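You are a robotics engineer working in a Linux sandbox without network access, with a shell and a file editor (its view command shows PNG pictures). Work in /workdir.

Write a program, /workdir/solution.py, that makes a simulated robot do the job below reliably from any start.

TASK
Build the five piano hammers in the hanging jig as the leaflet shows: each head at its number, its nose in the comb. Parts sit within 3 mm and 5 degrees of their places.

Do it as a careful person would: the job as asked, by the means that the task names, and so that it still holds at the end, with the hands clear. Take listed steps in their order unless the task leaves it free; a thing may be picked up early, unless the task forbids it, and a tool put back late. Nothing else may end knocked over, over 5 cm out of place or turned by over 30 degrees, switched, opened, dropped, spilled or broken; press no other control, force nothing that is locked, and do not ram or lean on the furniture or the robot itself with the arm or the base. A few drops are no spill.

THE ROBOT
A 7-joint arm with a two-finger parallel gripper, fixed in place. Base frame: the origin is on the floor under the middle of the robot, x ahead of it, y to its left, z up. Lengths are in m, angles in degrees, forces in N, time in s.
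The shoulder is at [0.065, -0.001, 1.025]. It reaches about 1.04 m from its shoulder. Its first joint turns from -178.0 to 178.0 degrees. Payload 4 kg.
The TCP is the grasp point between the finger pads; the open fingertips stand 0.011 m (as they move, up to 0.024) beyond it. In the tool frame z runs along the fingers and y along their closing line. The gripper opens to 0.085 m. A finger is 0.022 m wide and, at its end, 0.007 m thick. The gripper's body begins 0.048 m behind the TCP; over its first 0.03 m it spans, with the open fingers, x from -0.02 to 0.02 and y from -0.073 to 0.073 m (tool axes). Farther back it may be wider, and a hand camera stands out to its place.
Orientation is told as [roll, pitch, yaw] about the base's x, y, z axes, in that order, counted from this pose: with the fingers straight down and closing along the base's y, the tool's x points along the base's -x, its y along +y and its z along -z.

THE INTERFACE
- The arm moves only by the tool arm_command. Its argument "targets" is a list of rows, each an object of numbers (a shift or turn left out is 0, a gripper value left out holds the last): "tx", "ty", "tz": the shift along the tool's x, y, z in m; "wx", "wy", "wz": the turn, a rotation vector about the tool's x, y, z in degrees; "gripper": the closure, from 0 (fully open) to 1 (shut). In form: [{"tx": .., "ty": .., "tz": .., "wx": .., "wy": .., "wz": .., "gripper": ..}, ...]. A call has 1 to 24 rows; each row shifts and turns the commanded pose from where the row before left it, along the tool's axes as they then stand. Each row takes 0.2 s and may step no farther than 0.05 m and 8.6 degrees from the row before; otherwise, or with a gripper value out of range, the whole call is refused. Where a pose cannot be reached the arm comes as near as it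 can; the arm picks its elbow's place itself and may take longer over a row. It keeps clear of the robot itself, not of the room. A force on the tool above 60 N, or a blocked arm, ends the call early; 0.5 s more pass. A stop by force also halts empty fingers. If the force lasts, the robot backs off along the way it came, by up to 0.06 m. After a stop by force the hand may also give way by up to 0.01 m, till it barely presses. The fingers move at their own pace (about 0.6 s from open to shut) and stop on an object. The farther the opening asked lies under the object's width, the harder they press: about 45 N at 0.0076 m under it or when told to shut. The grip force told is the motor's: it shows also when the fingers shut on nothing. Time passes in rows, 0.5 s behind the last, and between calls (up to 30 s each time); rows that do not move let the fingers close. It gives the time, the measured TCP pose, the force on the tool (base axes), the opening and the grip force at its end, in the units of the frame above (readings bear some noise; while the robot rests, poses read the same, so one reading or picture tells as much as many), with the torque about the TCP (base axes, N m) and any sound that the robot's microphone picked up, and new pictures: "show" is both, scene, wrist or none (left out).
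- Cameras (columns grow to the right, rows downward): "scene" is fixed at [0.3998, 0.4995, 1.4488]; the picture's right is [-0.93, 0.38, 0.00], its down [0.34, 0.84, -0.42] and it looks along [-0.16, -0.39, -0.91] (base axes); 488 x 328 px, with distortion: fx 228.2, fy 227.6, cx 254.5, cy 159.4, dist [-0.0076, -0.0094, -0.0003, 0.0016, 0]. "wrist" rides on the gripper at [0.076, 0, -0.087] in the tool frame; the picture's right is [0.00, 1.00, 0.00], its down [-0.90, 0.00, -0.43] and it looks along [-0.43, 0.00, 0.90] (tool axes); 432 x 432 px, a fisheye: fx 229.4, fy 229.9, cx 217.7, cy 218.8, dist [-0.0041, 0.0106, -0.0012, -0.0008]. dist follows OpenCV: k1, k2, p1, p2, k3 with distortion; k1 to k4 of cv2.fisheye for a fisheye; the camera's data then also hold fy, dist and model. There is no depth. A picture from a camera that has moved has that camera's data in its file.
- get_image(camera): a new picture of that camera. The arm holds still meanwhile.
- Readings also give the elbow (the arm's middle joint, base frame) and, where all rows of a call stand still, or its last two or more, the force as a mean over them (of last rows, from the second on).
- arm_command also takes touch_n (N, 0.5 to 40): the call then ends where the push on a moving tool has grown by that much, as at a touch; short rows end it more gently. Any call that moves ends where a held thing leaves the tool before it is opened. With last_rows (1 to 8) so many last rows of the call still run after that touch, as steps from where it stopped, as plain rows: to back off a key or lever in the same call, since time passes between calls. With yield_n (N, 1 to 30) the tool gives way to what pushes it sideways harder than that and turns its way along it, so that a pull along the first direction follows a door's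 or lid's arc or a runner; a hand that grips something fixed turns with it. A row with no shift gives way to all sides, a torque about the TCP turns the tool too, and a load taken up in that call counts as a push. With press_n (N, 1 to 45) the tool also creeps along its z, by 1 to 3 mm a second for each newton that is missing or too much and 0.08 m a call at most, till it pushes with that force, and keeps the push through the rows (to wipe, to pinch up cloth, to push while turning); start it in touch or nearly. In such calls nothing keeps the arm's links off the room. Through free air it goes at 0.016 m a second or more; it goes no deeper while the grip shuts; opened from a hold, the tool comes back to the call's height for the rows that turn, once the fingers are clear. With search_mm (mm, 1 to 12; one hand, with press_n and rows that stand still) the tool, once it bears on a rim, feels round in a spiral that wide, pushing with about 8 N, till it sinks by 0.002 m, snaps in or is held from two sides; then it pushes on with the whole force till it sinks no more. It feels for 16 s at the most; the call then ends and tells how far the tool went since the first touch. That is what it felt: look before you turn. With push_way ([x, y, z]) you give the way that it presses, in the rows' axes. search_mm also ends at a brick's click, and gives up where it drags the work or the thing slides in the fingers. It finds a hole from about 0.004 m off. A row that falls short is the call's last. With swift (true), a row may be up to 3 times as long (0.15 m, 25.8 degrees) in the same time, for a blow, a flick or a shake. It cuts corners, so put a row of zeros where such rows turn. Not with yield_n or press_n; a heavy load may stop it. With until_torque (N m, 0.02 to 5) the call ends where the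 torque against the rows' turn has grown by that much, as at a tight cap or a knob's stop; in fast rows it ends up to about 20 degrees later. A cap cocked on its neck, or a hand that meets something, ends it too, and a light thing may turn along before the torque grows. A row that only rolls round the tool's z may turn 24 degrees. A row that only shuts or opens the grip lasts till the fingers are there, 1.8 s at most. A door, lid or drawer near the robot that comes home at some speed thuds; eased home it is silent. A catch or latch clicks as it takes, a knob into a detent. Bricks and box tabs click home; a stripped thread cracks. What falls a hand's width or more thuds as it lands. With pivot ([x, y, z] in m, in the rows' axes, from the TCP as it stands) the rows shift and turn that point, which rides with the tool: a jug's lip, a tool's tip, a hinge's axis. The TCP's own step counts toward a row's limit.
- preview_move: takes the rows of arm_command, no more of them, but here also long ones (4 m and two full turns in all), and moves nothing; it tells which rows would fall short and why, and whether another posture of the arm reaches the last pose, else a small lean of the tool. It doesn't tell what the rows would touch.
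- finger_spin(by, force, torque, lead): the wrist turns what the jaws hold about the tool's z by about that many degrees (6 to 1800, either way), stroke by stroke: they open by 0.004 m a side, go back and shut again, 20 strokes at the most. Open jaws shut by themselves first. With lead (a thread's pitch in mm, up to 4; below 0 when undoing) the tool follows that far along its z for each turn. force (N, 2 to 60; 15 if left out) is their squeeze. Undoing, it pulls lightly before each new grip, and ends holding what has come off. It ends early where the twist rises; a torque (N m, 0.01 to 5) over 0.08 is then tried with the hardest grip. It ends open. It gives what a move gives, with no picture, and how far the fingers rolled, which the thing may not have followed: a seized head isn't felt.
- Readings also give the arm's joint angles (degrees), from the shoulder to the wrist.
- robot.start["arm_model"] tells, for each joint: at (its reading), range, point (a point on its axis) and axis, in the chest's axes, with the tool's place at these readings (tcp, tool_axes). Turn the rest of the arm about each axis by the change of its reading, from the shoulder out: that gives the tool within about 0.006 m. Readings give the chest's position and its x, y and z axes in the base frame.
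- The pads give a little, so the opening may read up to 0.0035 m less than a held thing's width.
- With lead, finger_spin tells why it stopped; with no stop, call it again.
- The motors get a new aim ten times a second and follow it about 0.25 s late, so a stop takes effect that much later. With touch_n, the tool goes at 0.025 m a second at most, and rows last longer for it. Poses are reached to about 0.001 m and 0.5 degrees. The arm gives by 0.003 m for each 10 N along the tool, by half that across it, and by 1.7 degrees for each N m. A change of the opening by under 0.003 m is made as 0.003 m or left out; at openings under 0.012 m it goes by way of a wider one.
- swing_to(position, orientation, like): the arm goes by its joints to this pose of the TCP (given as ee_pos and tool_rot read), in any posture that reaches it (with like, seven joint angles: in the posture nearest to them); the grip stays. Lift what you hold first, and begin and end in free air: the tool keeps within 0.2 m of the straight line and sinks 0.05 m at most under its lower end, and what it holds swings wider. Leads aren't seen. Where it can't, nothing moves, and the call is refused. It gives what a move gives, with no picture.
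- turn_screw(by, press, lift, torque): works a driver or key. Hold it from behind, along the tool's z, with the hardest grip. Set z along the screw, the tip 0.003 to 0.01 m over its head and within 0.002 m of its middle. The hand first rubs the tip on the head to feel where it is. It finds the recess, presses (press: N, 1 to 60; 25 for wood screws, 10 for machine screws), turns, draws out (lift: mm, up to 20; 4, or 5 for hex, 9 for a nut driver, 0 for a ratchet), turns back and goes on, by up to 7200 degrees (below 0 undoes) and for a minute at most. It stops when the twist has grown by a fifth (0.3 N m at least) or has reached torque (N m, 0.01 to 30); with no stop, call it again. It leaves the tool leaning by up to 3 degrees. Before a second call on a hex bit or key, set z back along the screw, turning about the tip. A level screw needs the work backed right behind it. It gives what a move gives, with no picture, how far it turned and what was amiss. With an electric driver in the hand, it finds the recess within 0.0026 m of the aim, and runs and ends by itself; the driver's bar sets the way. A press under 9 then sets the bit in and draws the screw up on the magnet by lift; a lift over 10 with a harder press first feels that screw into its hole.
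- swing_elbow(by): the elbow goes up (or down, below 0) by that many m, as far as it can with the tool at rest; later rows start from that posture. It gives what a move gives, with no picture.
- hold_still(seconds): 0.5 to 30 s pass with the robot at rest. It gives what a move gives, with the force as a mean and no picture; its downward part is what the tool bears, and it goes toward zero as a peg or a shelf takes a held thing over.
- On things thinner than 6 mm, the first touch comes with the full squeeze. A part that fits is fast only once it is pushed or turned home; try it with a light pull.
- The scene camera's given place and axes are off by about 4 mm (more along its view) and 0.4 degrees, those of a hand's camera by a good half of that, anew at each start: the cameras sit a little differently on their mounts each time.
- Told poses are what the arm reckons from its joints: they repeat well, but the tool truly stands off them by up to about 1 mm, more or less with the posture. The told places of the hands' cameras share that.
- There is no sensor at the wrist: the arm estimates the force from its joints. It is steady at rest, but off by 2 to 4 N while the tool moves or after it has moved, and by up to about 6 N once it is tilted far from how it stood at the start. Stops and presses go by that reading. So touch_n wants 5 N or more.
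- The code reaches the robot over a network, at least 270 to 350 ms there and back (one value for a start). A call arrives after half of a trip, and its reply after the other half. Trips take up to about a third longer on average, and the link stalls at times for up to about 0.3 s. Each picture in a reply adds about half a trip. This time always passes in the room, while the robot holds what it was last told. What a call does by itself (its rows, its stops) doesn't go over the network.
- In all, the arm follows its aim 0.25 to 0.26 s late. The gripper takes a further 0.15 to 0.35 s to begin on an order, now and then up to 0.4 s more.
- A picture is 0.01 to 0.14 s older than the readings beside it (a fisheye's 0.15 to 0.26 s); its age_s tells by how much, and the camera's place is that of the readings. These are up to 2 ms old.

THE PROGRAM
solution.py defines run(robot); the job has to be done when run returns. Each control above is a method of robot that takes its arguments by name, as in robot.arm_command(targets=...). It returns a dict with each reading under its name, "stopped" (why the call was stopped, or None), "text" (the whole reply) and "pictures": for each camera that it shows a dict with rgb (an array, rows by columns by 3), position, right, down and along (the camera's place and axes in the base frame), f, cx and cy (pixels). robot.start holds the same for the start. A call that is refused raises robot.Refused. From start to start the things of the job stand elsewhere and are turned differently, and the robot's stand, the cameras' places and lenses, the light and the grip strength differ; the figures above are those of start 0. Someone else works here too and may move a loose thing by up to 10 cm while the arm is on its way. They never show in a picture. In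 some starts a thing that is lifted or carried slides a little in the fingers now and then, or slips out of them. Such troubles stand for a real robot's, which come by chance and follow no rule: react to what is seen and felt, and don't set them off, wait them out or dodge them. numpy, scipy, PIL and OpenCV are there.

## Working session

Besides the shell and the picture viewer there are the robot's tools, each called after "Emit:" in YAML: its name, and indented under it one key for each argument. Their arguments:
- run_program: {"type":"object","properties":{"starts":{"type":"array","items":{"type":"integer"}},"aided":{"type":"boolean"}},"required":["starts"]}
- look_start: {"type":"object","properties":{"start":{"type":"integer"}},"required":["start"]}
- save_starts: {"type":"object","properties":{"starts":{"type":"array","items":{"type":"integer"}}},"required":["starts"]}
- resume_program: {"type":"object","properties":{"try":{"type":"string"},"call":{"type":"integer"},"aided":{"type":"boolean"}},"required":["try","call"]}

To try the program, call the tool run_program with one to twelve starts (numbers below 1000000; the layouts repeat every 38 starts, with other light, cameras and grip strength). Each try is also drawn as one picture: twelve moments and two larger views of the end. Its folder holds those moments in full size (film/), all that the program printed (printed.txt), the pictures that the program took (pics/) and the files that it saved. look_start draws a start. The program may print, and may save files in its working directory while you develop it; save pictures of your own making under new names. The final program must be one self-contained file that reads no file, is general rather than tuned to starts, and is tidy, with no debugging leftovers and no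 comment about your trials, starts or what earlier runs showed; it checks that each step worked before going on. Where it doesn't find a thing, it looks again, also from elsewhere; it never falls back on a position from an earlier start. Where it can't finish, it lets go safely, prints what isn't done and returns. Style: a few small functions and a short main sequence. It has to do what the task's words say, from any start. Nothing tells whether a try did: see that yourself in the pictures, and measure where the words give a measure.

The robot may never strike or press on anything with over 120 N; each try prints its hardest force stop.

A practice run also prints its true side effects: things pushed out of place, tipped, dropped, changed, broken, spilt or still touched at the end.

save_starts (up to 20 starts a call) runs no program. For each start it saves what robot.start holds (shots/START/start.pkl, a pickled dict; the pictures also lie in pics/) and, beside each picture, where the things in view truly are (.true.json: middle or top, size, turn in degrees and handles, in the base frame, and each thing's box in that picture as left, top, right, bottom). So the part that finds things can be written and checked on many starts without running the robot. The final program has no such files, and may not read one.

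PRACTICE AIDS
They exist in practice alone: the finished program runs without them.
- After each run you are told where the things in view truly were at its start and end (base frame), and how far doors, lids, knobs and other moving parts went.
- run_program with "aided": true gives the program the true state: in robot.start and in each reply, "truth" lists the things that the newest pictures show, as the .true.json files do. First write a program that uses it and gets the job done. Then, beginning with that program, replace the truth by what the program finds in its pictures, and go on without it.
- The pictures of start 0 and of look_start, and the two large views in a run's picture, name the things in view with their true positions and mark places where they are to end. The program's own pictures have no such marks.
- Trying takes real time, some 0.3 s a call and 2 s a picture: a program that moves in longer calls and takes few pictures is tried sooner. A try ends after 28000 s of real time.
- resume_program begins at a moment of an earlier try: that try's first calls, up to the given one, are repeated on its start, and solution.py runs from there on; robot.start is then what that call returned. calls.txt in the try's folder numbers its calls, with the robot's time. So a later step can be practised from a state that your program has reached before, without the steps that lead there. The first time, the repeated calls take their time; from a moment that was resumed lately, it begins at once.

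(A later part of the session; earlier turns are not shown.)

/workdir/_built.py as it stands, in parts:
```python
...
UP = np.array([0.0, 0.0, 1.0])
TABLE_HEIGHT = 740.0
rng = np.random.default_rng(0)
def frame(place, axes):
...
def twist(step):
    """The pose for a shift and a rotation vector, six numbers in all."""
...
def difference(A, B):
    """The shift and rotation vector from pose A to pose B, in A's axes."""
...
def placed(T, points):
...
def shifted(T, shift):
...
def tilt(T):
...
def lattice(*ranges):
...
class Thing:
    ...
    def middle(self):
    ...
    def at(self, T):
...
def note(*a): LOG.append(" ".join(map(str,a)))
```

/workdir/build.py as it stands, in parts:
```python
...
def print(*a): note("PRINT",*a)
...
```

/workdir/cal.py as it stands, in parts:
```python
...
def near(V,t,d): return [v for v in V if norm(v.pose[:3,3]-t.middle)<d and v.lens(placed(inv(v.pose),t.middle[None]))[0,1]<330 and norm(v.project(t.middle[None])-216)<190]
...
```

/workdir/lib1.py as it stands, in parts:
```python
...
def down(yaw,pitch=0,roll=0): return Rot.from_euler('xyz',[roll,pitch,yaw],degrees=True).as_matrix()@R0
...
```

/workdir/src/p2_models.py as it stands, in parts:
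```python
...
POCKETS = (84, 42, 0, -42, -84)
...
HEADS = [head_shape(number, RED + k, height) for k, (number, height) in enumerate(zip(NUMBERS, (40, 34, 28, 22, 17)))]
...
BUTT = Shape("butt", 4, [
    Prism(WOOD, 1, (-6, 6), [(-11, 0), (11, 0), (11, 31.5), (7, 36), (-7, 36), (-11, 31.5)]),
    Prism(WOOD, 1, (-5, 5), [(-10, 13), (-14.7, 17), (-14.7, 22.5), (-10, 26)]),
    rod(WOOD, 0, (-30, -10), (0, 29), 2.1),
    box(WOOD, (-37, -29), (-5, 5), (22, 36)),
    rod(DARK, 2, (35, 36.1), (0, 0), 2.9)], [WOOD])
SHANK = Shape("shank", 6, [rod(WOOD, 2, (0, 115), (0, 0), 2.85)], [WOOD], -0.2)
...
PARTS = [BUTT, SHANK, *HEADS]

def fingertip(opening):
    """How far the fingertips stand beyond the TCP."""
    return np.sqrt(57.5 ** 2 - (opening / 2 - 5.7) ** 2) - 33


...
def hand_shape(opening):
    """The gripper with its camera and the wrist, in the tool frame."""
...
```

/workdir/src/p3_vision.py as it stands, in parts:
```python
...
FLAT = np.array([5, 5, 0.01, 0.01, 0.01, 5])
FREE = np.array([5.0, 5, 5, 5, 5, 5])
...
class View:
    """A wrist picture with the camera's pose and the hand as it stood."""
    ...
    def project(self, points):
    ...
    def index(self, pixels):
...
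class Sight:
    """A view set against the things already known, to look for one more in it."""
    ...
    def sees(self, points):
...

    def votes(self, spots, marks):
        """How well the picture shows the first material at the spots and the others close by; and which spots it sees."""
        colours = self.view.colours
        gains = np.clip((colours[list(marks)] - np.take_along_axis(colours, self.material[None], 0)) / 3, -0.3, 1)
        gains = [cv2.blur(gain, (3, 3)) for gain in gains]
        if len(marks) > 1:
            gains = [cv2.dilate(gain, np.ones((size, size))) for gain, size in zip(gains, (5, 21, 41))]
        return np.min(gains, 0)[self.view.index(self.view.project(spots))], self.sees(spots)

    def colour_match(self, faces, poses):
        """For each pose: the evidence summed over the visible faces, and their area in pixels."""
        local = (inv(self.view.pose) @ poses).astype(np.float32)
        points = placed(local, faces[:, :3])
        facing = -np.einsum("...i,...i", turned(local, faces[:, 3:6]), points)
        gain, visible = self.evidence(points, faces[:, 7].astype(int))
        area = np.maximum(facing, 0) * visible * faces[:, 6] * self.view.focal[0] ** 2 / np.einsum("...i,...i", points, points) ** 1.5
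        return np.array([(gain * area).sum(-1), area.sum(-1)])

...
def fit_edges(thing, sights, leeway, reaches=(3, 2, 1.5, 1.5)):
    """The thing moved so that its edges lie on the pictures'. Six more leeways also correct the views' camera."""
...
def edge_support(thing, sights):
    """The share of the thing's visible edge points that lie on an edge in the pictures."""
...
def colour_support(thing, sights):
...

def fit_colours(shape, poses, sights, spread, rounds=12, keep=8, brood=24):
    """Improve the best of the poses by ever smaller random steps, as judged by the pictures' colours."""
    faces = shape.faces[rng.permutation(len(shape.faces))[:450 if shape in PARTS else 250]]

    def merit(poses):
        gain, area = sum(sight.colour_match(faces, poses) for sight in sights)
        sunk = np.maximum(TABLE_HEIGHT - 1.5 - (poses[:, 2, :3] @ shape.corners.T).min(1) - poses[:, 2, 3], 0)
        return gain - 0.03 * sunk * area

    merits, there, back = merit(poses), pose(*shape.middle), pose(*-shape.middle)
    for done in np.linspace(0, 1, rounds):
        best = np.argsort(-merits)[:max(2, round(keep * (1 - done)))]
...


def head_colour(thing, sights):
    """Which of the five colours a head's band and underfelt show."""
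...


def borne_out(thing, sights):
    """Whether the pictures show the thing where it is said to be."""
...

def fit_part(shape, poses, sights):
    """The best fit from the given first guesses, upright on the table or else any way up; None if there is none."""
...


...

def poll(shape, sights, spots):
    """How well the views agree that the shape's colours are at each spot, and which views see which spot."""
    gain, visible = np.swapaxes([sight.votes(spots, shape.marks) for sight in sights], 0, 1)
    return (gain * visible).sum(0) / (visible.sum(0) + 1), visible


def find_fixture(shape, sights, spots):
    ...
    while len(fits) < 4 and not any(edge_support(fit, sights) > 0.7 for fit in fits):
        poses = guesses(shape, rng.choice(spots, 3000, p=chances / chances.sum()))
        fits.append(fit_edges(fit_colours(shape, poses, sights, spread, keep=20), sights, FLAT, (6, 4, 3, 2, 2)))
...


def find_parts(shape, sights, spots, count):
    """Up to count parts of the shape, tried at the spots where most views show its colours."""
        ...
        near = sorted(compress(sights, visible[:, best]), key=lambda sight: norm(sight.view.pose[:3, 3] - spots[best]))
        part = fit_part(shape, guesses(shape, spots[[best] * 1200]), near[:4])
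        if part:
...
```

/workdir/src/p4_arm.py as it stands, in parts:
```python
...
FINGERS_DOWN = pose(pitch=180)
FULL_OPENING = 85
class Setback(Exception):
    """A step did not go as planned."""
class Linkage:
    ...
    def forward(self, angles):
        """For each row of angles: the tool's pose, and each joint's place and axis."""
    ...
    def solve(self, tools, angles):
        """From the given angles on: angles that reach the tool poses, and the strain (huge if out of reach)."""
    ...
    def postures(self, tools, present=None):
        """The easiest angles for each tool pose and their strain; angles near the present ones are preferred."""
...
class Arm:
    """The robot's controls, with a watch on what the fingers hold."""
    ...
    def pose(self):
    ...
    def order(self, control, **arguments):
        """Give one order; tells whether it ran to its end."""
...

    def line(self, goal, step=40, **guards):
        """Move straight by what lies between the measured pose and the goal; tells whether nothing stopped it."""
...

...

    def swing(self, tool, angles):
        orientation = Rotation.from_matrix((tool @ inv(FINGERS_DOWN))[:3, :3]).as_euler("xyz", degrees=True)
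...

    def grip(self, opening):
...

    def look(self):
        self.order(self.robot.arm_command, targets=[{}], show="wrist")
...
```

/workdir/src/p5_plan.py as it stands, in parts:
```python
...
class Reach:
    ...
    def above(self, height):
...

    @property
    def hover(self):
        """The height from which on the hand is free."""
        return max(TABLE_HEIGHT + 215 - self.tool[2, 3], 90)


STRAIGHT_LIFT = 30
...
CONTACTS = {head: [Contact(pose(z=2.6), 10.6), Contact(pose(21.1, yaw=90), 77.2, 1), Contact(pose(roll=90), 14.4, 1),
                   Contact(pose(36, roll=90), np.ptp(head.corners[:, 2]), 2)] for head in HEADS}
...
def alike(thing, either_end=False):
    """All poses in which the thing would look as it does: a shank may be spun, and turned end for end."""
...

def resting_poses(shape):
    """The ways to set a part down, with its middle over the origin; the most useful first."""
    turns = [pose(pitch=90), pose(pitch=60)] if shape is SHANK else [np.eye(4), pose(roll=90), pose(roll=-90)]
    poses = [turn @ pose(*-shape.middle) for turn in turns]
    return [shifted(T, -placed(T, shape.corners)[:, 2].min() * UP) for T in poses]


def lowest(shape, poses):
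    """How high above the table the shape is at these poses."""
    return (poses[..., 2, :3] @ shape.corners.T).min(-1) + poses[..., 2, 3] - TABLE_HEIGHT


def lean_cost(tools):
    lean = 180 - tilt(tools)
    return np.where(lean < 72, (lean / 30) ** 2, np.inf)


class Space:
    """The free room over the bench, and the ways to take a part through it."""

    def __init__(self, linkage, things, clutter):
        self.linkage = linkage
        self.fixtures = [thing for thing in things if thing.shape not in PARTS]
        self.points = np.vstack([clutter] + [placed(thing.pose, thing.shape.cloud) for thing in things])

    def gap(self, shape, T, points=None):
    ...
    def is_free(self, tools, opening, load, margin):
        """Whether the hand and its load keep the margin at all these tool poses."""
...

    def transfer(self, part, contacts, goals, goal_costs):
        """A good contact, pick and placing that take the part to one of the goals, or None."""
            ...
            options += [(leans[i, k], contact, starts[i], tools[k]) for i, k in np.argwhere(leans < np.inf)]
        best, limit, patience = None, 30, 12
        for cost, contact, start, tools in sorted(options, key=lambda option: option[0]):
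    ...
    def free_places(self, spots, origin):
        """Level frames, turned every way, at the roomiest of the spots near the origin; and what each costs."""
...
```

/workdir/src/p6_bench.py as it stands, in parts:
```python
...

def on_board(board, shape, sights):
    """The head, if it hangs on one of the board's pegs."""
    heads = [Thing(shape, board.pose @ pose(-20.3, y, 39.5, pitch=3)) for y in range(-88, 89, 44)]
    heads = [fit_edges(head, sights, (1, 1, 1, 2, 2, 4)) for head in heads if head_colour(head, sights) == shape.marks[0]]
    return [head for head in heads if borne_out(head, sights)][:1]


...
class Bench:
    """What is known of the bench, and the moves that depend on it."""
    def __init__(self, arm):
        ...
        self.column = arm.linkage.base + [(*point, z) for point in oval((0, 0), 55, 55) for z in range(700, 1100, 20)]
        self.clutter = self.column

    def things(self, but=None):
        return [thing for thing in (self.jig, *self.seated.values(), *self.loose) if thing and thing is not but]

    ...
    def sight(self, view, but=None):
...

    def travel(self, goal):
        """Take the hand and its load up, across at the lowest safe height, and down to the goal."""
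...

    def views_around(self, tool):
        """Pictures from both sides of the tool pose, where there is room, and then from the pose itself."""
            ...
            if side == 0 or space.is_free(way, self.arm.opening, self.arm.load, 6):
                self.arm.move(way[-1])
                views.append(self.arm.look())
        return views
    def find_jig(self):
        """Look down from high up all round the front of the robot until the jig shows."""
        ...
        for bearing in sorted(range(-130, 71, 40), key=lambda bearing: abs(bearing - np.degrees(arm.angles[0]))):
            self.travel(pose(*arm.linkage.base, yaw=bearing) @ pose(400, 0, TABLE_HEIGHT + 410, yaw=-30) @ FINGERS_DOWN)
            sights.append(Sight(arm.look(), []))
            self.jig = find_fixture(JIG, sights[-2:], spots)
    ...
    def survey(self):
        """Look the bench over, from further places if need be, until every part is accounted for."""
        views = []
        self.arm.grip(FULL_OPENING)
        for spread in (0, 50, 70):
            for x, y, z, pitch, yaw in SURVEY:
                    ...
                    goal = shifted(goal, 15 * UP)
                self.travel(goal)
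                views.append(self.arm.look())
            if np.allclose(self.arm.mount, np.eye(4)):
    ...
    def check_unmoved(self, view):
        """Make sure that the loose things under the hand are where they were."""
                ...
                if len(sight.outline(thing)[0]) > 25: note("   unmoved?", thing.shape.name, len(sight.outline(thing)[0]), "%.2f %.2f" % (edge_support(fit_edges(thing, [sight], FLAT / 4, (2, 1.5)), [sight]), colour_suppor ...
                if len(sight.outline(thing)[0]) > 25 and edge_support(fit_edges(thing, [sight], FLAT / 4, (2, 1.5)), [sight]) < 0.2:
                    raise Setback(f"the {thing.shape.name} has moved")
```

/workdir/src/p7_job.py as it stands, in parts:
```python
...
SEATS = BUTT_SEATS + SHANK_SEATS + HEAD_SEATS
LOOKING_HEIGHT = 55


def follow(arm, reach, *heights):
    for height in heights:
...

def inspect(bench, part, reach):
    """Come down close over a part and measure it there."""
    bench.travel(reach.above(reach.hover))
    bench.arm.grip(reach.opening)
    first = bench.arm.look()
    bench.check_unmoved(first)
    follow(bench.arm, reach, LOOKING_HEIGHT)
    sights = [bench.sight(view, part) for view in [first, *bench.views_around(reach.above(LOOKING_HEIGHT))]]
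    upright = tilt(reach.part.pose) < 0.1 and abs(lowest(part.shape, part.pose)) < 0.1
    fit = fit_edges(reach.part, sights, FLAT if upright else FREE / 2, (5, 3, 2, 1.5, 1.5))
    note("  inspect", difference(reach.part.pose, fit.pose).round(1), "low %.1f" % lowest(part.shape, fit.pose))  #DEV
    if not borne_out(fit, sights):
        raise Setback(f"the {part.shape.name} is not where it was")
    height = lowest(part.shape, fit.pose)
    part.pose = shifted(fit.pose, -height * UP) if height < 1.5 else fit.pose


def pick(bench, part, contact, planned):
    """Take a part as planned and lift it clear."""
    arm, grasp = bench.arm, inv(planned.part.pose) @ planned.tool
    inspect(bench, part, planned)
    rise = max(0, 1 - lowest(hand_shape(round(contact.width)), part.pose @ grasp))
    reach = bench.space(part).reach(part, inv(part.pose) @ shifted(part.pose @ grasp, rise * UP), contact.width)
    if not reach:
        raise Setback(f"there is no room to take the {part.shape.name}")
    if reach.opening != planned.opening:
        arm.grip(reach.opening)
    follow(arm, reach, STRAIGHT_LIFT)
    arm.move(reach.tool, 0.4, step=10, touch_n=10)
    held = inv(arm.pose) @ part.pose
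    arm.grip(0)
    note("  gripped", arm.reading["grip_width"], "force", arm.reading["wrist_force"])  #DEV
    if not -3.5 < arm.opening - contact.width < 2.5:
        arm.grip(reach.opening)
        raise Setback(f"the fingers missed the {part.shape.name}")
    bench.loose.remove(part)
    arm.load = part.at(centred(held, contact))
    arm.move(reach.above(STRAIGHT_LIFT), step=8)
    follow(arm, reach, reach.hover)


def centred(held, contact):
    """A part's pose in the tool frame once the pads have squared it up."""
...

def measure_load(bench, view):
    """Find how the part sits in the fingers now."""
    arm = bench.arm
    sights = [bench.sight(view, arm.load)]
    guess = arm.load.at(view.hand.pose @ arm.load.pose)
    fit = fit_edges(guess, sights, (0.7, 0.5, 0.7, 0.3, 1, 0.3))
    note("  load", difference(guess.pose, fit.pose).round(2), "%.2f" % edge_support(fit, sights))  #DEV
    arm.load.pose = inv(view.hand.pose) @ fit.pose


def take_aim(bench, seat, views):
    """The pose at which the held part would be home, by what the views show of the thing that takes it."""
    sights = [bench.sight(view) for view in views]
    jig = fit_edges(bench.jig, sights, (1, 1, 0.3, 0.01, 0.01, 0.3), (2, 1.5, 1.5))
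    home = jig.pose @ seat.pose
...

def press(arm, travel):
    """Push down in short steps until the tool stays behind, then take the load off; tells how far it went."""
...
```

View /workdir/v/a.png

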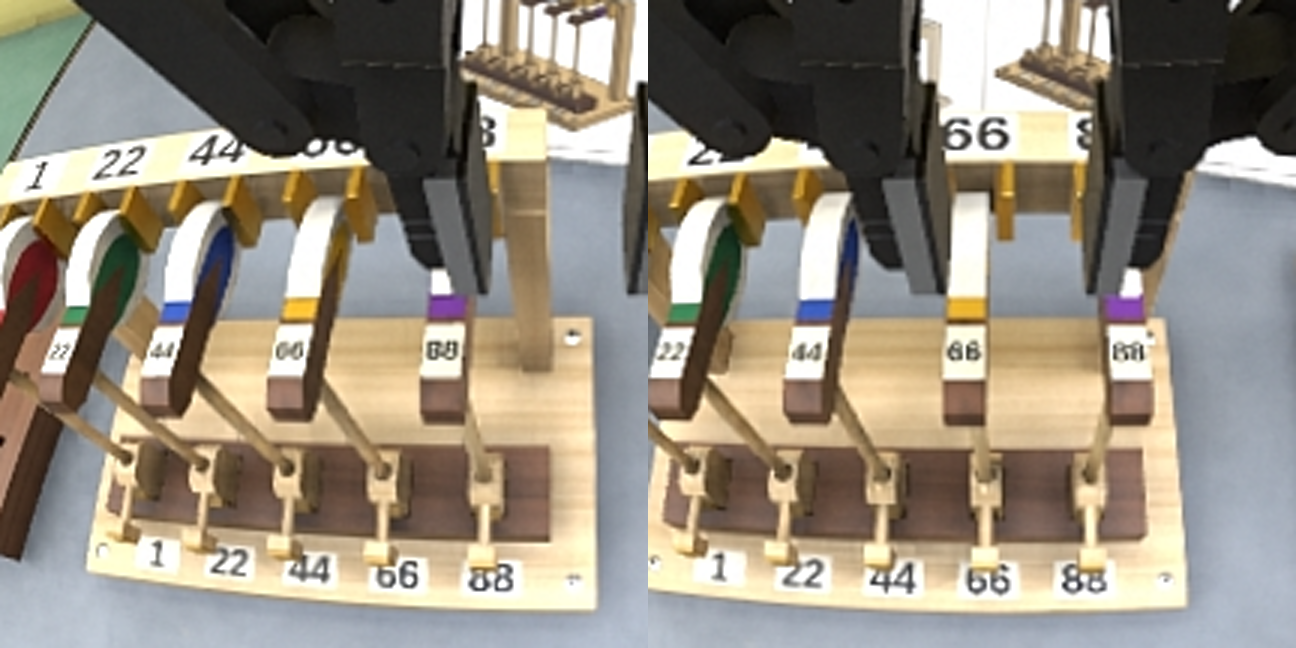

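```bash
cd /workdir && python - <<'E'
import re
def sub(f,a,b,n=1):
    s=open('src/'+f).read();assert a in s,(f,a);open('src/'+f,'w').write(s.replace(a,b) if n==0 else s.replace(a,b,n))
def span(f,a,b,new):
    s=open('src/'+f).read();i=s.index(a);j=s.index(b,i) if b else len(s);open('src/'+f,'w').write(s[:i]+new+s[j:])
open('ed.py','w').write('''def sub(f,a,b,n=1):
    s=open('/workdir/src/'+f).read();assert a in s,(f,a);open('/workdir/src/'+f,'w').write(s.replace(a,b) if n==0 else s.replace(a,b,n))
def span(f,a,b,new):
    s=open('/workdir/src/'+f).read();i=s.index(a);j=s.index(b,i) if b else len(s);open('/workdir/src/'+f,'w').write(s[:i]+new+s[j:])
''')
# models: stances
sub('p2_models.py','def fingertip(','''def lowest(shape, poses):
    """How high above the table the shape is at these poses."""
    return (poses[..., 2, :3] @ shape.corners.T).min(-1) + poses[..., 2, 3] - TABLE_HEIGHT


def stances(shape):
    """The ways in which a thing can rest on the table."""
    if shape is SHANK:
        return [pose(pitch=90)]
    if shape is BUTT:
        return [np.eye(4), pose(roll=90), pose(roll=-90), pose(pitch=90), pose(roll=180)]
    if shape in HEADS:
        slope = np.degrees(np.arctan((shape.corners[:, 2].max() - 7) / 48))
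        return [pose(pitch=-slope), pose(roll=90), pose(roll=-90), pose(roll=180, pitch=-slope)]
    return [np.eye(4)]


def fingertip(''')
span('p5_plan.py','def lowest(','def lean_cost','')
f='p3_vision.py'
span(f,'    def votes(','    def colour_match','''    def votes(self, spots, shape):
        """How well the picture shows the shape's first mark at the spots, and the others close by."""
        colours = self.view.colours
        gains = np.clip((colours[list(shape.marks)] - np.take_along_axis(colours, self.material[None], 0)) / 3, -0.3, 1)
        gains = [cv2.blur(gain, (3, 3)) for gain in gains]
        if shape in HEADS:
            gains[0] -= 2 * cv2.blur(np.maximum(gains[0], 0), (61, 61))
        if len(gains) > 1:
            gains = [cv2.dilate(gain, np.ones((size, size))) for gain, size in zip(gains, (5, 21, 41))]
        return np.min(gains, 0)[self.view.index(self.view.project(spots))], self.sees(spots)

''')
sub(f,'sight.votes(spots, shape.marks)','sight.votes(spots, shape)')
span(f,'def fit_colours','def head_colour','''def fit_colours(shape, poses, sights, spread, keep=8, axes=np.eye(3)):
    """Improve the best of the poses by ever smaller random steps along and about the axes, judged by colour."""
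    faces = shape.faces[rng.permutation(len(shape.faces))[:450 if shape in PARTS else 250]]

    def merit(poses):
        gain, area = sum(sight.colour_match(faces, poses) for sight in sights)
        return gain - 0.03 * np.maximum(-1.5 - lowest(shape, poses), 0) * area

    merits = merit(poses)
    for done in np.linspace(0, 1, 12):
        poses = poses[np.argsort(-merits)[:max(2, round(keep * (1 - done)))], None]
        steps = rng.normal(size=(len(poses), 24, 6)) * spread * 0.15 ** done * rng.random((len(poses), 24, 1))
        steps[:, 0] = 0
        pivots = frame(placed(poses, shape.middle[None])[..., 0, :], axes)
        young = pivots @ twist(steps) @ inv(pivots) @ poses
        merits = merit(young.reshape(-1, 4, 4)).reshape(len(poses), -1)
        poses, merits = young[np.arange(len(poses)), merits.argmax(1)], merits.max(1)
    return Thing(shape, poses[merits.argmax()])


''')
span(f,'def fit_part','def poll','''def stands_upright(thing):
    return tilt(thing.pose) < 0.1 and abs(lowest(thing.shape, thing.pose)) < 0.1


def guesses(shape, spots, on_table):
    """Poses that put some of the shape's first mark at the spots: resting on the table, or else leaning any way."""
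    count, ways = len(spots), np.array(stances(shape))
    turns = rng.normal(size=(count, 3)) * (0 if on_table else 12)
    turns[:, 2] = rng.uniform(-180, 180, count)
    axes = Rotation.from_euler("xyz", turns, degrees=True).as_matrix() @ ways[rng.integers(-1, len(ways), count).clip(0), :3, :3]
    own = rng.choice(shape.faces[shape.faces[:, 7] == shape.marks[0], :3], count)
    poses = frame(spots + rng.normal(size=(count, 3)) * 3 - (axes @ own[..., None])[..., 0], axes)
    return shifted(poses, -np.outer(lowest(shape, poses) * on_table, UP))


def fit_part(shape, spot, sights):
    """The part of this shape at the spot, resting on the table or else any way up; None if there is none."""
    spots = np.tile(spot, (1000, 1))
    best = fit_colours(shape, guesses(shape, spots, True), sights, (5, 5, 0, 0, 0, 15))
    best = fit_edges(best, sights, FLAT if stands_upright(best) else FREE / 3)
    if edge_support(best, sights) < 0.75:
        free = fit_edges(fit_colours(shape, guesses(shape, spots, False), sights, (5, 5, 5, 17, 17, 17)), sights, FREE)
        best = free if edge_support(free, sights) > edge_support(best, sights) + 0.05 else best
    return best if borne_out(best, sights) else None


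''')
sub(f,'p=chances / chances.sum()))','p=chances / chances.sum()), True)')
sub(f,'fit_part(shape, guesses(shape, spots[[best] * 1200]), near[:4])','fit_part(shape, spots[best], near[:4])')
sub(f,'< 20\n','< 14\n')
f='p4_arm.py'
span(f,'    def line(','    def swing','''    def line(self, goal, step=40, **options):
        """Move straight by what lies between the measured pose and the goal; tells whether nothing stopped it."""
        start = self.pose
        shift, turn = (goal - start)[:3, 3], difference(start, goal)[3:]
        parts = np.linspace(0, 1, int(max(norm(shift) / step, norm(turn) / 8)) + 2)
        poses = shifted(start @ twist(np.outer(parts, [0, 0, 0, *turn])), np.outer(parts, shift))
        steps = [difference(*pair) / (1000, 1000, 1000, 1, 1, 1) for pair in zip(poses, poses[1:])]
        rows = [dict(zip(("tx", "ty", "tz", "wx", "wy", "wz"), step.tolist())) for step in steps]
        rows += [{}] * (2 if "show" in options else 1)
        return all(self.order(self.robot.arm_command, targets=rows[first:first + 24], **options)
                   for first in range(0, len(rows), 24))

    def nudge(self, shift):
        """Shift the commanded pose, whether the tool can follow or not."""
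        return self.line(shifted(self.pose, shift), 5)

    def move(self, goal, **options):
        """Move straight to the goal and make sure that the tool got there."""
        for _ in range(3):
            if not self.line(goal, **options):
                raise Setback(f"the hand was stopped: {self.reading['stopped']}")
            if norm(difference(self.pose, goal)) < 2.5:
                return
            note("  off", difference(self.pose, goal).round(1), self.reading["joint angles"])  #DEV
        raise Setback("a pose could not be reached")

''')
span(f,'    def look(',None,'''    def look(self, goal, **options):
        """Move to the goal and take a picture there."""
        self.move(goal, show="wrist", **options)
        return View(self.reading["pictures"]["wrist"], self.mount, Thing(hand_shape(self.opening), self.pose))


''')
f='p5_plan.py'
span(f,'def resting_poses','def lean_cost','''def resting_poses(shape):
    """The ways to set a part down, with its middle over the origin; the most useful first."""
    turns = [pose(pitch=90), pose(pitch=60)] if shape is SHANK else [np.eye(4), pose(roll=90), pose(roll=-90)]
    poses = [turn @ pose(*-shape.middle) for turn in turns]
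    return [shifted(T, -placed(T, shape.corners)[:, 2].min() * UP) for T in poses]


''')
sub(f,'''    @property
    def hover(self):''','''    @property
    def grasp(self):
        return inv(self.part.pose) @ self.tool

    @property
    def hover(self):''')
f='p6_bench.py'
sub(f,'''    heads = [fit_edges(head, sights, (1, 1, 1, 2, 2, 4)) for head in heads if head_colour(head, sights) == shape.marks[0]]
''','''    heads = [fit_edges(head, sights, (1, 1, 1, 2, 2, 4)) for head in heads
             if colour_support(head, sights) > -0.2 and head_colour(head, sights) == shape.marks[0]]
''')
sub(f,'''        self.clutter = self.column

''','''        self.clutter = self.column
        self.descent = None  # the reach along which the hand has come down

''')
span(f,'    def travel(','    def views_around','''    def rise(self):
        """Go back up the way the hand came down."""
        reach, arm = self.descent, self.arm
        if reach:
            if arm.pose[2, 3] < reach.tool[2, 3] + STRAIGHT_LIFT - 3:
                arm.move(shifted(arm.pose, (reach.tool[2, 3] + STRAIGHT_LIFT - arm.pose[2, 3]) * UP), step=10)
            arm.move(reach.above(reach.hover))
        self.descent = None

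    def travel(self, goal):
        """Take the hand and its load up and across at the lowest safe height, to the goal or over it."""
        self.rise()
        arm, space = self.arm, self.space()
        for level in range(190, 520, 25):
            ends = np.array([shifted(T, max(TABLE_HEIGHT + level - T[2, 3], 0) * UP) for T in (arm.pose, goal)])
            first, _ = arm.linkage.solve(ends[:1], arm.angles[None])
            last, strain = arm.linkage.postures(ends[1:], arm.angles)
            legs = int(abs((last - first) / (1, 1, 1.5, 1, 1.5, 1, 2.2)).max()) + 1
            angles = np.linspace(first[0], last[0], 16 * legs + 1)
            tools = arm.linkage.forward(angles)[0]
            if strain < 20 and space.is_free(tools, arm.opening, arm.load, 18):
                break
        else:
            raise Setback("there is no free way for the arm")
        if ends[0, 2, 3] > arm.pose[2, 3] + 2:
            arm.move(ends[0])
        for k in range(16, len(tools), 16):
            arm.swing(tools[k], angles[k])

    def look_from(self, goal):
        self.travel(goal)
        return self.arm.look(goal)

    def come_over(self, reach):
        """Go to where a reach begins, see that nothing below has moved, and come down to looking height."""
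        view = self.look_from(reach.above(reach.hover))
        self.check_unmoved(view)
        self.descent = reach
        self.arm.move(reach.above(LOOKING_HEIGHT))
        return view

''')
sub(f,'''                self.arm.move(way[-1])
                views.append(self.arm.look())''','''                views.append(self.arm.look(way[-1]))''')
sub(f,'''            self.travel(pose(*arm.linkage.base, yaw=bearing) @ pose(400, 0, TABLE_HEIGHT + 410, yaw=-30) @ FINGERS_DOWN)
            sights.append(Sight(arm.look(), []))''','''            goal = pose(*arm.linkage.base, yaw=bearing) @ pose(400, 0, TABLE_HEIGHT + 410, yaw=-30) @ FINGERS_DOWN
            sights.append(Sight(self.look_from(goal), []))''')
sub(f,'''                self.travel(goal)
                views.append(self.arm.look())''','''                views.append(self.look_from(goal))''')
sub(f,'''        self.arm.grip(FULL_OPENING)
''','''        self.rise()
        self.arm.grip(FULL_OPENING)
''')
sub(f,'''

def on_board''','''LOOKING_HEIGHT = 55


def on_board''')
sub(f,'[sight]) < 0.2:','[sight]) < 0.25:')
f='p7_job.py'
span(f,'LOOKING_HEIGHT = 55','def centred','''

def inspect(bench, part, reach):
    """Come down close over a part and measure it there."""
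    if bench.arm.opening != reach.opening:
        bench.rise()
        bench.arm.grip(reach.opening)
    views = [bench.come_over(reach), *bench.views_around(reach.above(LOOKING_HEIGHT))]
    sights = [bench.sight(view, part) for view in views]
    fit = fit_edges(reach.part, sights, FLAT if stands_upright(reach.part) else FREE / 2, (5, 3, 2, 1.5, 1.5))
    note("  inspect", difference(reach.part.pose, fit.pose).round(1), "low %.1f" % lowest(part.shape, fit.pose))  #DEV
    if not borne_out(fit, sights):
        raise Setback(f"the {part.shape.name} is not where it was")
    height = lowest(part.shape, fit.pose)
    part.pose = shifted(fit.pose, -height * UP) if height < 1.5 else fit.pose


def pick(bench, part, contact, planned):
    """Take a part as planned and lift it clear."""
    arm = bench.arm
    inspect(bench, part, planned)
    tool = part.pose @ planned.grasp
    tool = shifted(tool, max(0, 1 - lowest(hand_shape(round(contact.width)), tool)) * UP)
    reach = bench.space(part).reach(part, inv(part.pose) @ tool, contact.width)
    if not reach:
        raise Setback(f"there is no room to take the {part.shape.name}")
    if reach.opening != planned.opening:
        arm.grip(reach.opening)
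    bench.descent = reach
    for height in (STRAIGHT_LIFT, 4, 0):
        arm.move(reach.above(height), step=10, touch_n=10)
    held = inv(arm.pose) @ part.pose
    note("  at", difference(arm.pose, tool).round(1))  #DEV
    arm.grip(0)
    note("  gripped", arm.reading["grip_width"], "force", arm.reading["wrist_force"])  #DEV
    if not -3.5 < arm.opening - contact.width < 2.5:
        arm.grip(reach.opening)
        raise Setback(f"the fingers missed the {part.shape.name}")
    bench.loose.remove(part)
    arm.load = part.at(centred(held, contact))
    bench.rise()


''')
span(f,'def measure_load','def take_aim','''def measure_load(bench, view):
    """Find how the part sits in the fingers now; it may have slid."""
    load, tool = bench.arm.load, view.hand.pose
    sights, guess = [bench.sight(view, load)], load.at(tool @ load.pose)
    kept = fit_edges(guess, sights, (0.7, 0.5, 0.7, 0.3, 1, 0.3))
    spread = np.array([4, 0, 4, 0, 8, 0])
    slid = fit_colours(load.shape, tool @ twist(rng.normal(size=(300, 6)) * spread) @ load.pose, sights, spread / 2, axes=tool[:3, :3])
    slid = fit_edges(slid, sights, (2, 0.5, 2, 0.3, 4, 0.3), (4, 3, 2, 1.5, 1.5))
    best = slid if edge_support(slid, sights) > edge_support(kept, sights) + 0.1 else kept
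    note("  load", difference(guess.pose, kept.pose).round(1), "%.2f" % edge_support(kept, sights), "SLID" if best is slid else "alt", difference(guess.pose, slid.pose).round(1), "%.2f" % edge_support(slid, sights))  #DEV
    load.pose = inv(tool) @ best.pose


''')
span(f,'def press(',None,'''def press(arm, travel, give=3):
    """Push down in short steps until the tool stays behind, then take the load off; tells how far it went."""
    top, pushed, behind = arm.pose[2, 3], 0, 0
    while behind < give and pushed < travel + 4 + give:
        step = 3 if behind > 1 or not 8 < pushed < travel - 3 else travel - pushed
        arm.nudge(-step * UP)
        pushed += step
        behind = pushed - (top - arm.pose[2, 3])
        note("   press", pushed, "behind %.1f" % behind, arm.pose[:2, 3].round(1), arm.reading["wrist_force"], arm.reading.get("sound", ""))  #DEV
    sunk = top - arm.pose[2, 3]
    arm.nudge(max(behind - 0.5, 0) * UP)
    return sunk


def insert(bench, seat, reach):
    """Put the held part into its seat, aiming anew after each miss."""
    arm, spin = bench.arm, inv(bench.jig.pose @ seat.pose) @ reach.part.pose
    bench.travel(reach.above(reach.hover))
    arm.move(reach.above(reach.hover)) if reach.way[:2].any() else None
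    bench.descent = reach
    for attempt in range(6):
        arm.move(reach.above(LOOKING_HEIGHT), step=25)
        views = bench.views_around(reach.above(LOOKING_HEIGHT))
        measure_load(bench, views[-1])
        home = take_aim(bench, seat, views) @ spin
        views.append(arm.look(shifted(home, (seat.depth + 8) * UP) @ inv(arm.load.pose), step=15, touch_n=10))
        measure_load(bench, views[-1])
        home = shifted(take_aim(bench, seat, views) @ spin, rng.normal(size=3) * (1, 1, 0) * 0.3 * attempt)
        tool = home @ inv(arm.load.pose)
        arm.move(shifted(tool, (seat.depth + 3) * UP))
        note("  at", difference(arm.pose, shifted(tool, (seat.depth + 3) * UP)).round(1))  #DEV
        way = arm.pose[2, 3] - tool[2, 3]
        short = way - press(arm, way)
        note("  short %.1f" % short)  #DEV
        if short < 3.5:
            return
        arm.move(shifted(arm.pose, (seat.depth + 10 - short) * UP), step=10)
    raise Setback(f"the {seat.name} would not go in")


def release(bench, reach):
    """Let go, back off and take pictures of the part."""
    arm = bench.arm
    arm.grip(reach.opening)
    reach.tool = arm.pose
    arm.move(reach.above(STRAIGHT_LIFT if reach.way[:2].any() else LOOKING_HEIGHT), step=15)
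    return [bench.sight(view) for view in bench.views_around(reach.above(LOOKING_HEIGHT))]


def confirm(bench, seat, sights):
    """See that the part stayed in its seat."""
    home = bench.jig.pose @ seat.pose
    guess = Thing(seat.shape, home @ pose(2, pitch=3) if seat.shape in HEADS else home)
    part = fit_edges(guess, sights, (1.5, 1.5, 1, 1.5, 2, 0.01 if seat.shape is SHANK else 2), (5, 3, 2, 1.5, 1.5))
    note("  seated", difference(home, part.pose).round(1), "%.2f" % edge_support(part, sights))  #DEV
    if edge_support(part, sights) < 0.45:
        raise Setback(f"the {seat.name} did not stay in its place")
    bench.seated[seat] = part


def set_down(bench, reach):
    """Lower the held part onto the table, let go and see how it came to rest."""
    arm = bench.arm
    bench.come_over(reach)
    for height in (STRAIGHT_LIFT, 8):
        arm.move(shifted(reach.part.pose, height * UP) @ inv(arm.load.pose), step=10, touch_n=8)
    arm.line(shifted(reach.part.pose, 0.3 * UP) @ inv(arm.load.pose), step=4, touch_n=6)
    spots = reach.part.middle * (1, 1, 0) + lattice(range(-60, 61, 4), range(-60, 61, 4), TABLE_HEIGHT + np.array([4, 12, 22]))
    found = find_parts(reach.part.shape, release(bench, reach), spots, 1)
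    if not found:
        raise Setback(f"the {reach.part.shape.name} did not stay where it was put")
    bench.loose += found


def set_aside(bench, part, limit=30):
    """Move a part to a free spot, upright if that can be done; tells whether there was a way."""
    space = bench.space(part)
    places, costs = space.free_places(bench.spots([0], 15, -70), part.middle)
    plans = (space.transfer(part, CONTACTS[part.shape], places @ rest, costs, limit) for rest in resting_poses(part.shape))
    plan = next(filter(None, plans), None)
    if plan:
        contact, taking, placing = plan
        note("set aside", part.shape.name, "w", contact.width, "cost %.1f %.1f" % (taking.cost, placing.cost), "lean %.0f %.0f" % (180 - tilt(taking.tool), 180 - tilt(placing.tool)), "to", placed(inv(bench.jig.pose), placing.part.middle[None])[0].round(), "tilt %.0f" % tilt(placing.part.pose))  #DEV
        pick(bench, part, contact, taking)
        set_down(bench, placing)
    return bool(plan)


def fit(bench, part, seat, limit):
    """Take a part straight to its seat; tells whether there was a way."""
    goals = alike(Thing(seat.shape, bench.jig.pose @ seat.pose))
    plan = bench.space(part).transfer(part, CONTACTS[part.shape][:1], goals, np.zeros(len(goals)), limit)
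    if plan:
        contact, taking, placing = plan
        note("fit", seat.name, "t", bench.arm.reading["t"], "cost %.1f %.1f" % (taking.cost, placing.cost), "lean %.0f %.0f" % (180 - tilt(taking.tool), 180 - tilt(placing.tool)))  #DEV
        pick(bench, part, contact, taking)
        insert(bench, seat, placing)
        confirm(bench, seat, release(bench, placing))
    return bool(plan)


def crowds_jig(bench, part):
    """Whether a loose part lies on the jig or close beside it."""
    x, y, z = placed(inv(bench.jig.pose), placed(part.pose, part.shape.cloud)).T
    return z.max() < 70 and np.hypot(x, np.maximum(abs(y) - POCKETS[0], 0)).min() < 85


def advance(bench, seat):
    """One step toward filling a seat: clear the jig, or fit the part, or lay it out so that it can be fitted."""
    loose = sorted((part for part in bench.loose if part.shape in PARTS), key=lambda part: norm(part.middle - bench.jig.middle))
    parts = [part for part in loose if part.shape is seat.shape]
    if not parts:
        raise Setback(f"no part for {seat.name} is to be seen")
    neighbours = sorted(loose, key=lambda part: norm(part.middle - parts[0].middle))[:3]
    if not (any(set_aside(bench, part) for part in loose if part not in parts and crowds_jig(bench, part))
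            or any(fit(bench, part, seat, 7) for part in parts)
            or any(fit(bench, part, seat, 30) if part.shape is SHANK else set_aside(bench, part, 7) for part in parts)
            or any(fit(bench, part, seat, 30) for part in parts)
            or any(set_aside(bench, part) for part in neighbours)):
        raise Setback(f"the part for {seat.name} cannot be reached")


def empty_hand(bench):
    """Go up, and put down on a free spot what is still in the fingers."""
    bench.rise()
    arm, load = bench.arm, bench.arm.load
    if load:
        space = bench.space()
        places, costs = space.free_places(bench.spots([0], 15, -70), arm.pose[:3, 3])
        reaches = (space.placing(load.shape, places @ rest, costs, inv(load.pose), arm.opening)
                   for rest in resting_poses(load.shape) if lean_cost(rest @ inv(load.pose)) < np.inf)
        set_down(bench, next(filter(None, reaches)))


def fill(bench, seat):
    """Work at a seat until it is filled, looking the bench over again after each setback."""
    in_doubt = False
    for _ in range(12):
        try:
            if in_doubt:
                empty_hand(bench)
                bench.survey()
                in_doubt = False
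            advance(bench, seat)
        except Setback as setback:
            print(f"{seat.name}: {setback}; looking again")
            in_doubt = True
        if seat in bench.seated:
            return
    raise Setback(f"gave up on {seat.name}")


def run(robot):
    bench = Bench(Arm(robot))
    try:
        bench.find_jig()
        bench.survey()
        for seat in SEATS:
            fill(bench, seat)
    except Setback as setback:
        print(f"Stopped: {setback}. Not done: {', '.join(seat.name for seat in SEATS if seat not in bench.seated)}.")
    empty_hand(bench)
''')
sub('p5_plan.py','def transfer(self, part, contacts, goals, goal_costs):','def transfer(self, part, contacts, goals, goal_costs, limit):')
sub('p5_plan.py','best, limit, patience = None, 30, 12','best, patience = None, 8')
E
export OMP_NUM_THREADS=1 OPENBLAS_NUM_THREADS=1; timeout 520 python t_find.py; grep -c "fit head" v/0*.txt | tr '\n' ' '; grep -h "fit head \(1\|22\) " v/0*.txt | awk '{print $(NF-4),$(NF-2)}' | tr '\n' ';'
```

```text
010_start11 True 18 ['  board 0.70 flipped 0.47'] 4554 41s
009_start9 True 18 ['  board 0.70 flipped 0.45'] 4754 53s
010_start14 True 18 ['  board 0.72 flipped 0.49'] 4524 30s
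010_start15 True 18 ['  board 0.65 flipped 0.48'] 4766 37s
010_start20 True 18 ['  board 0.68 flipped 0.45'] 4518 28s
010_start21 True 18 ['  board 0.68 flipped 0.49'] 4734 37s
010_start24 True 18 ['  board 0.69 flipped 0.46'] 4562 36s
010_start34 True 18 ['  board 0.64 flipped 0.42'] 4512 29s
010_start27 True 18 ['  board 0.69 flipped 0.48'] 4580 42s
010_start5 True 18 ['  board 0.71 flipped 0.46'] 4468 38s
010_start35 True 18 ['  board 0.67 flipped 0.48'] 4912 47s
010_start2 True 18 ['  board 0.68 flipped 0.50'] 4464 44s
010_start30 True 18 ['  board 0.71 flipped 0.47'] 4766 47s
v/009_start9.txt:13 v/010_start11.txt:5 v/010_start14.txt:5 v/010_start15.txt:5 v/010_start2.txt:5 v/010_start20.txt:5 v/010_start21.txt:5 v/010_start24.txt:5 v/010_start27.txt:5 v/010_start30.txt:9 v/010_start34.txt:5 v/010_start35.txt:5 v/010_start5.txt:5 0.71 0.87;0.25 0.34;0.27 0.19;0.27 0.32;0.25 0.31;0.30 0.18;0.28 0.22;0.28 0.22;0.26 0.29;0.36 0.75;0.73 0.85;0.60 0.84;0.74 0.87;0.69 0.82;0.43 0.74;0.44 0.87;0.38 0.80;0.46 0.80;0.74 0.85;0.44 0.85;0.65 0.89;0.63 0.86;0.77 0.87;0.71 0.77;0.64 0.77;0.54 0.91;0.71 0.83;0.30 0.24;0.30 0.23;0.28 0.22;0.27 0.21;0.86 0.83;0.68 0.77;0.35 0.81;0.75 0.81;0.74 0.85;0.55 0.92;0.49 0.87;
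```

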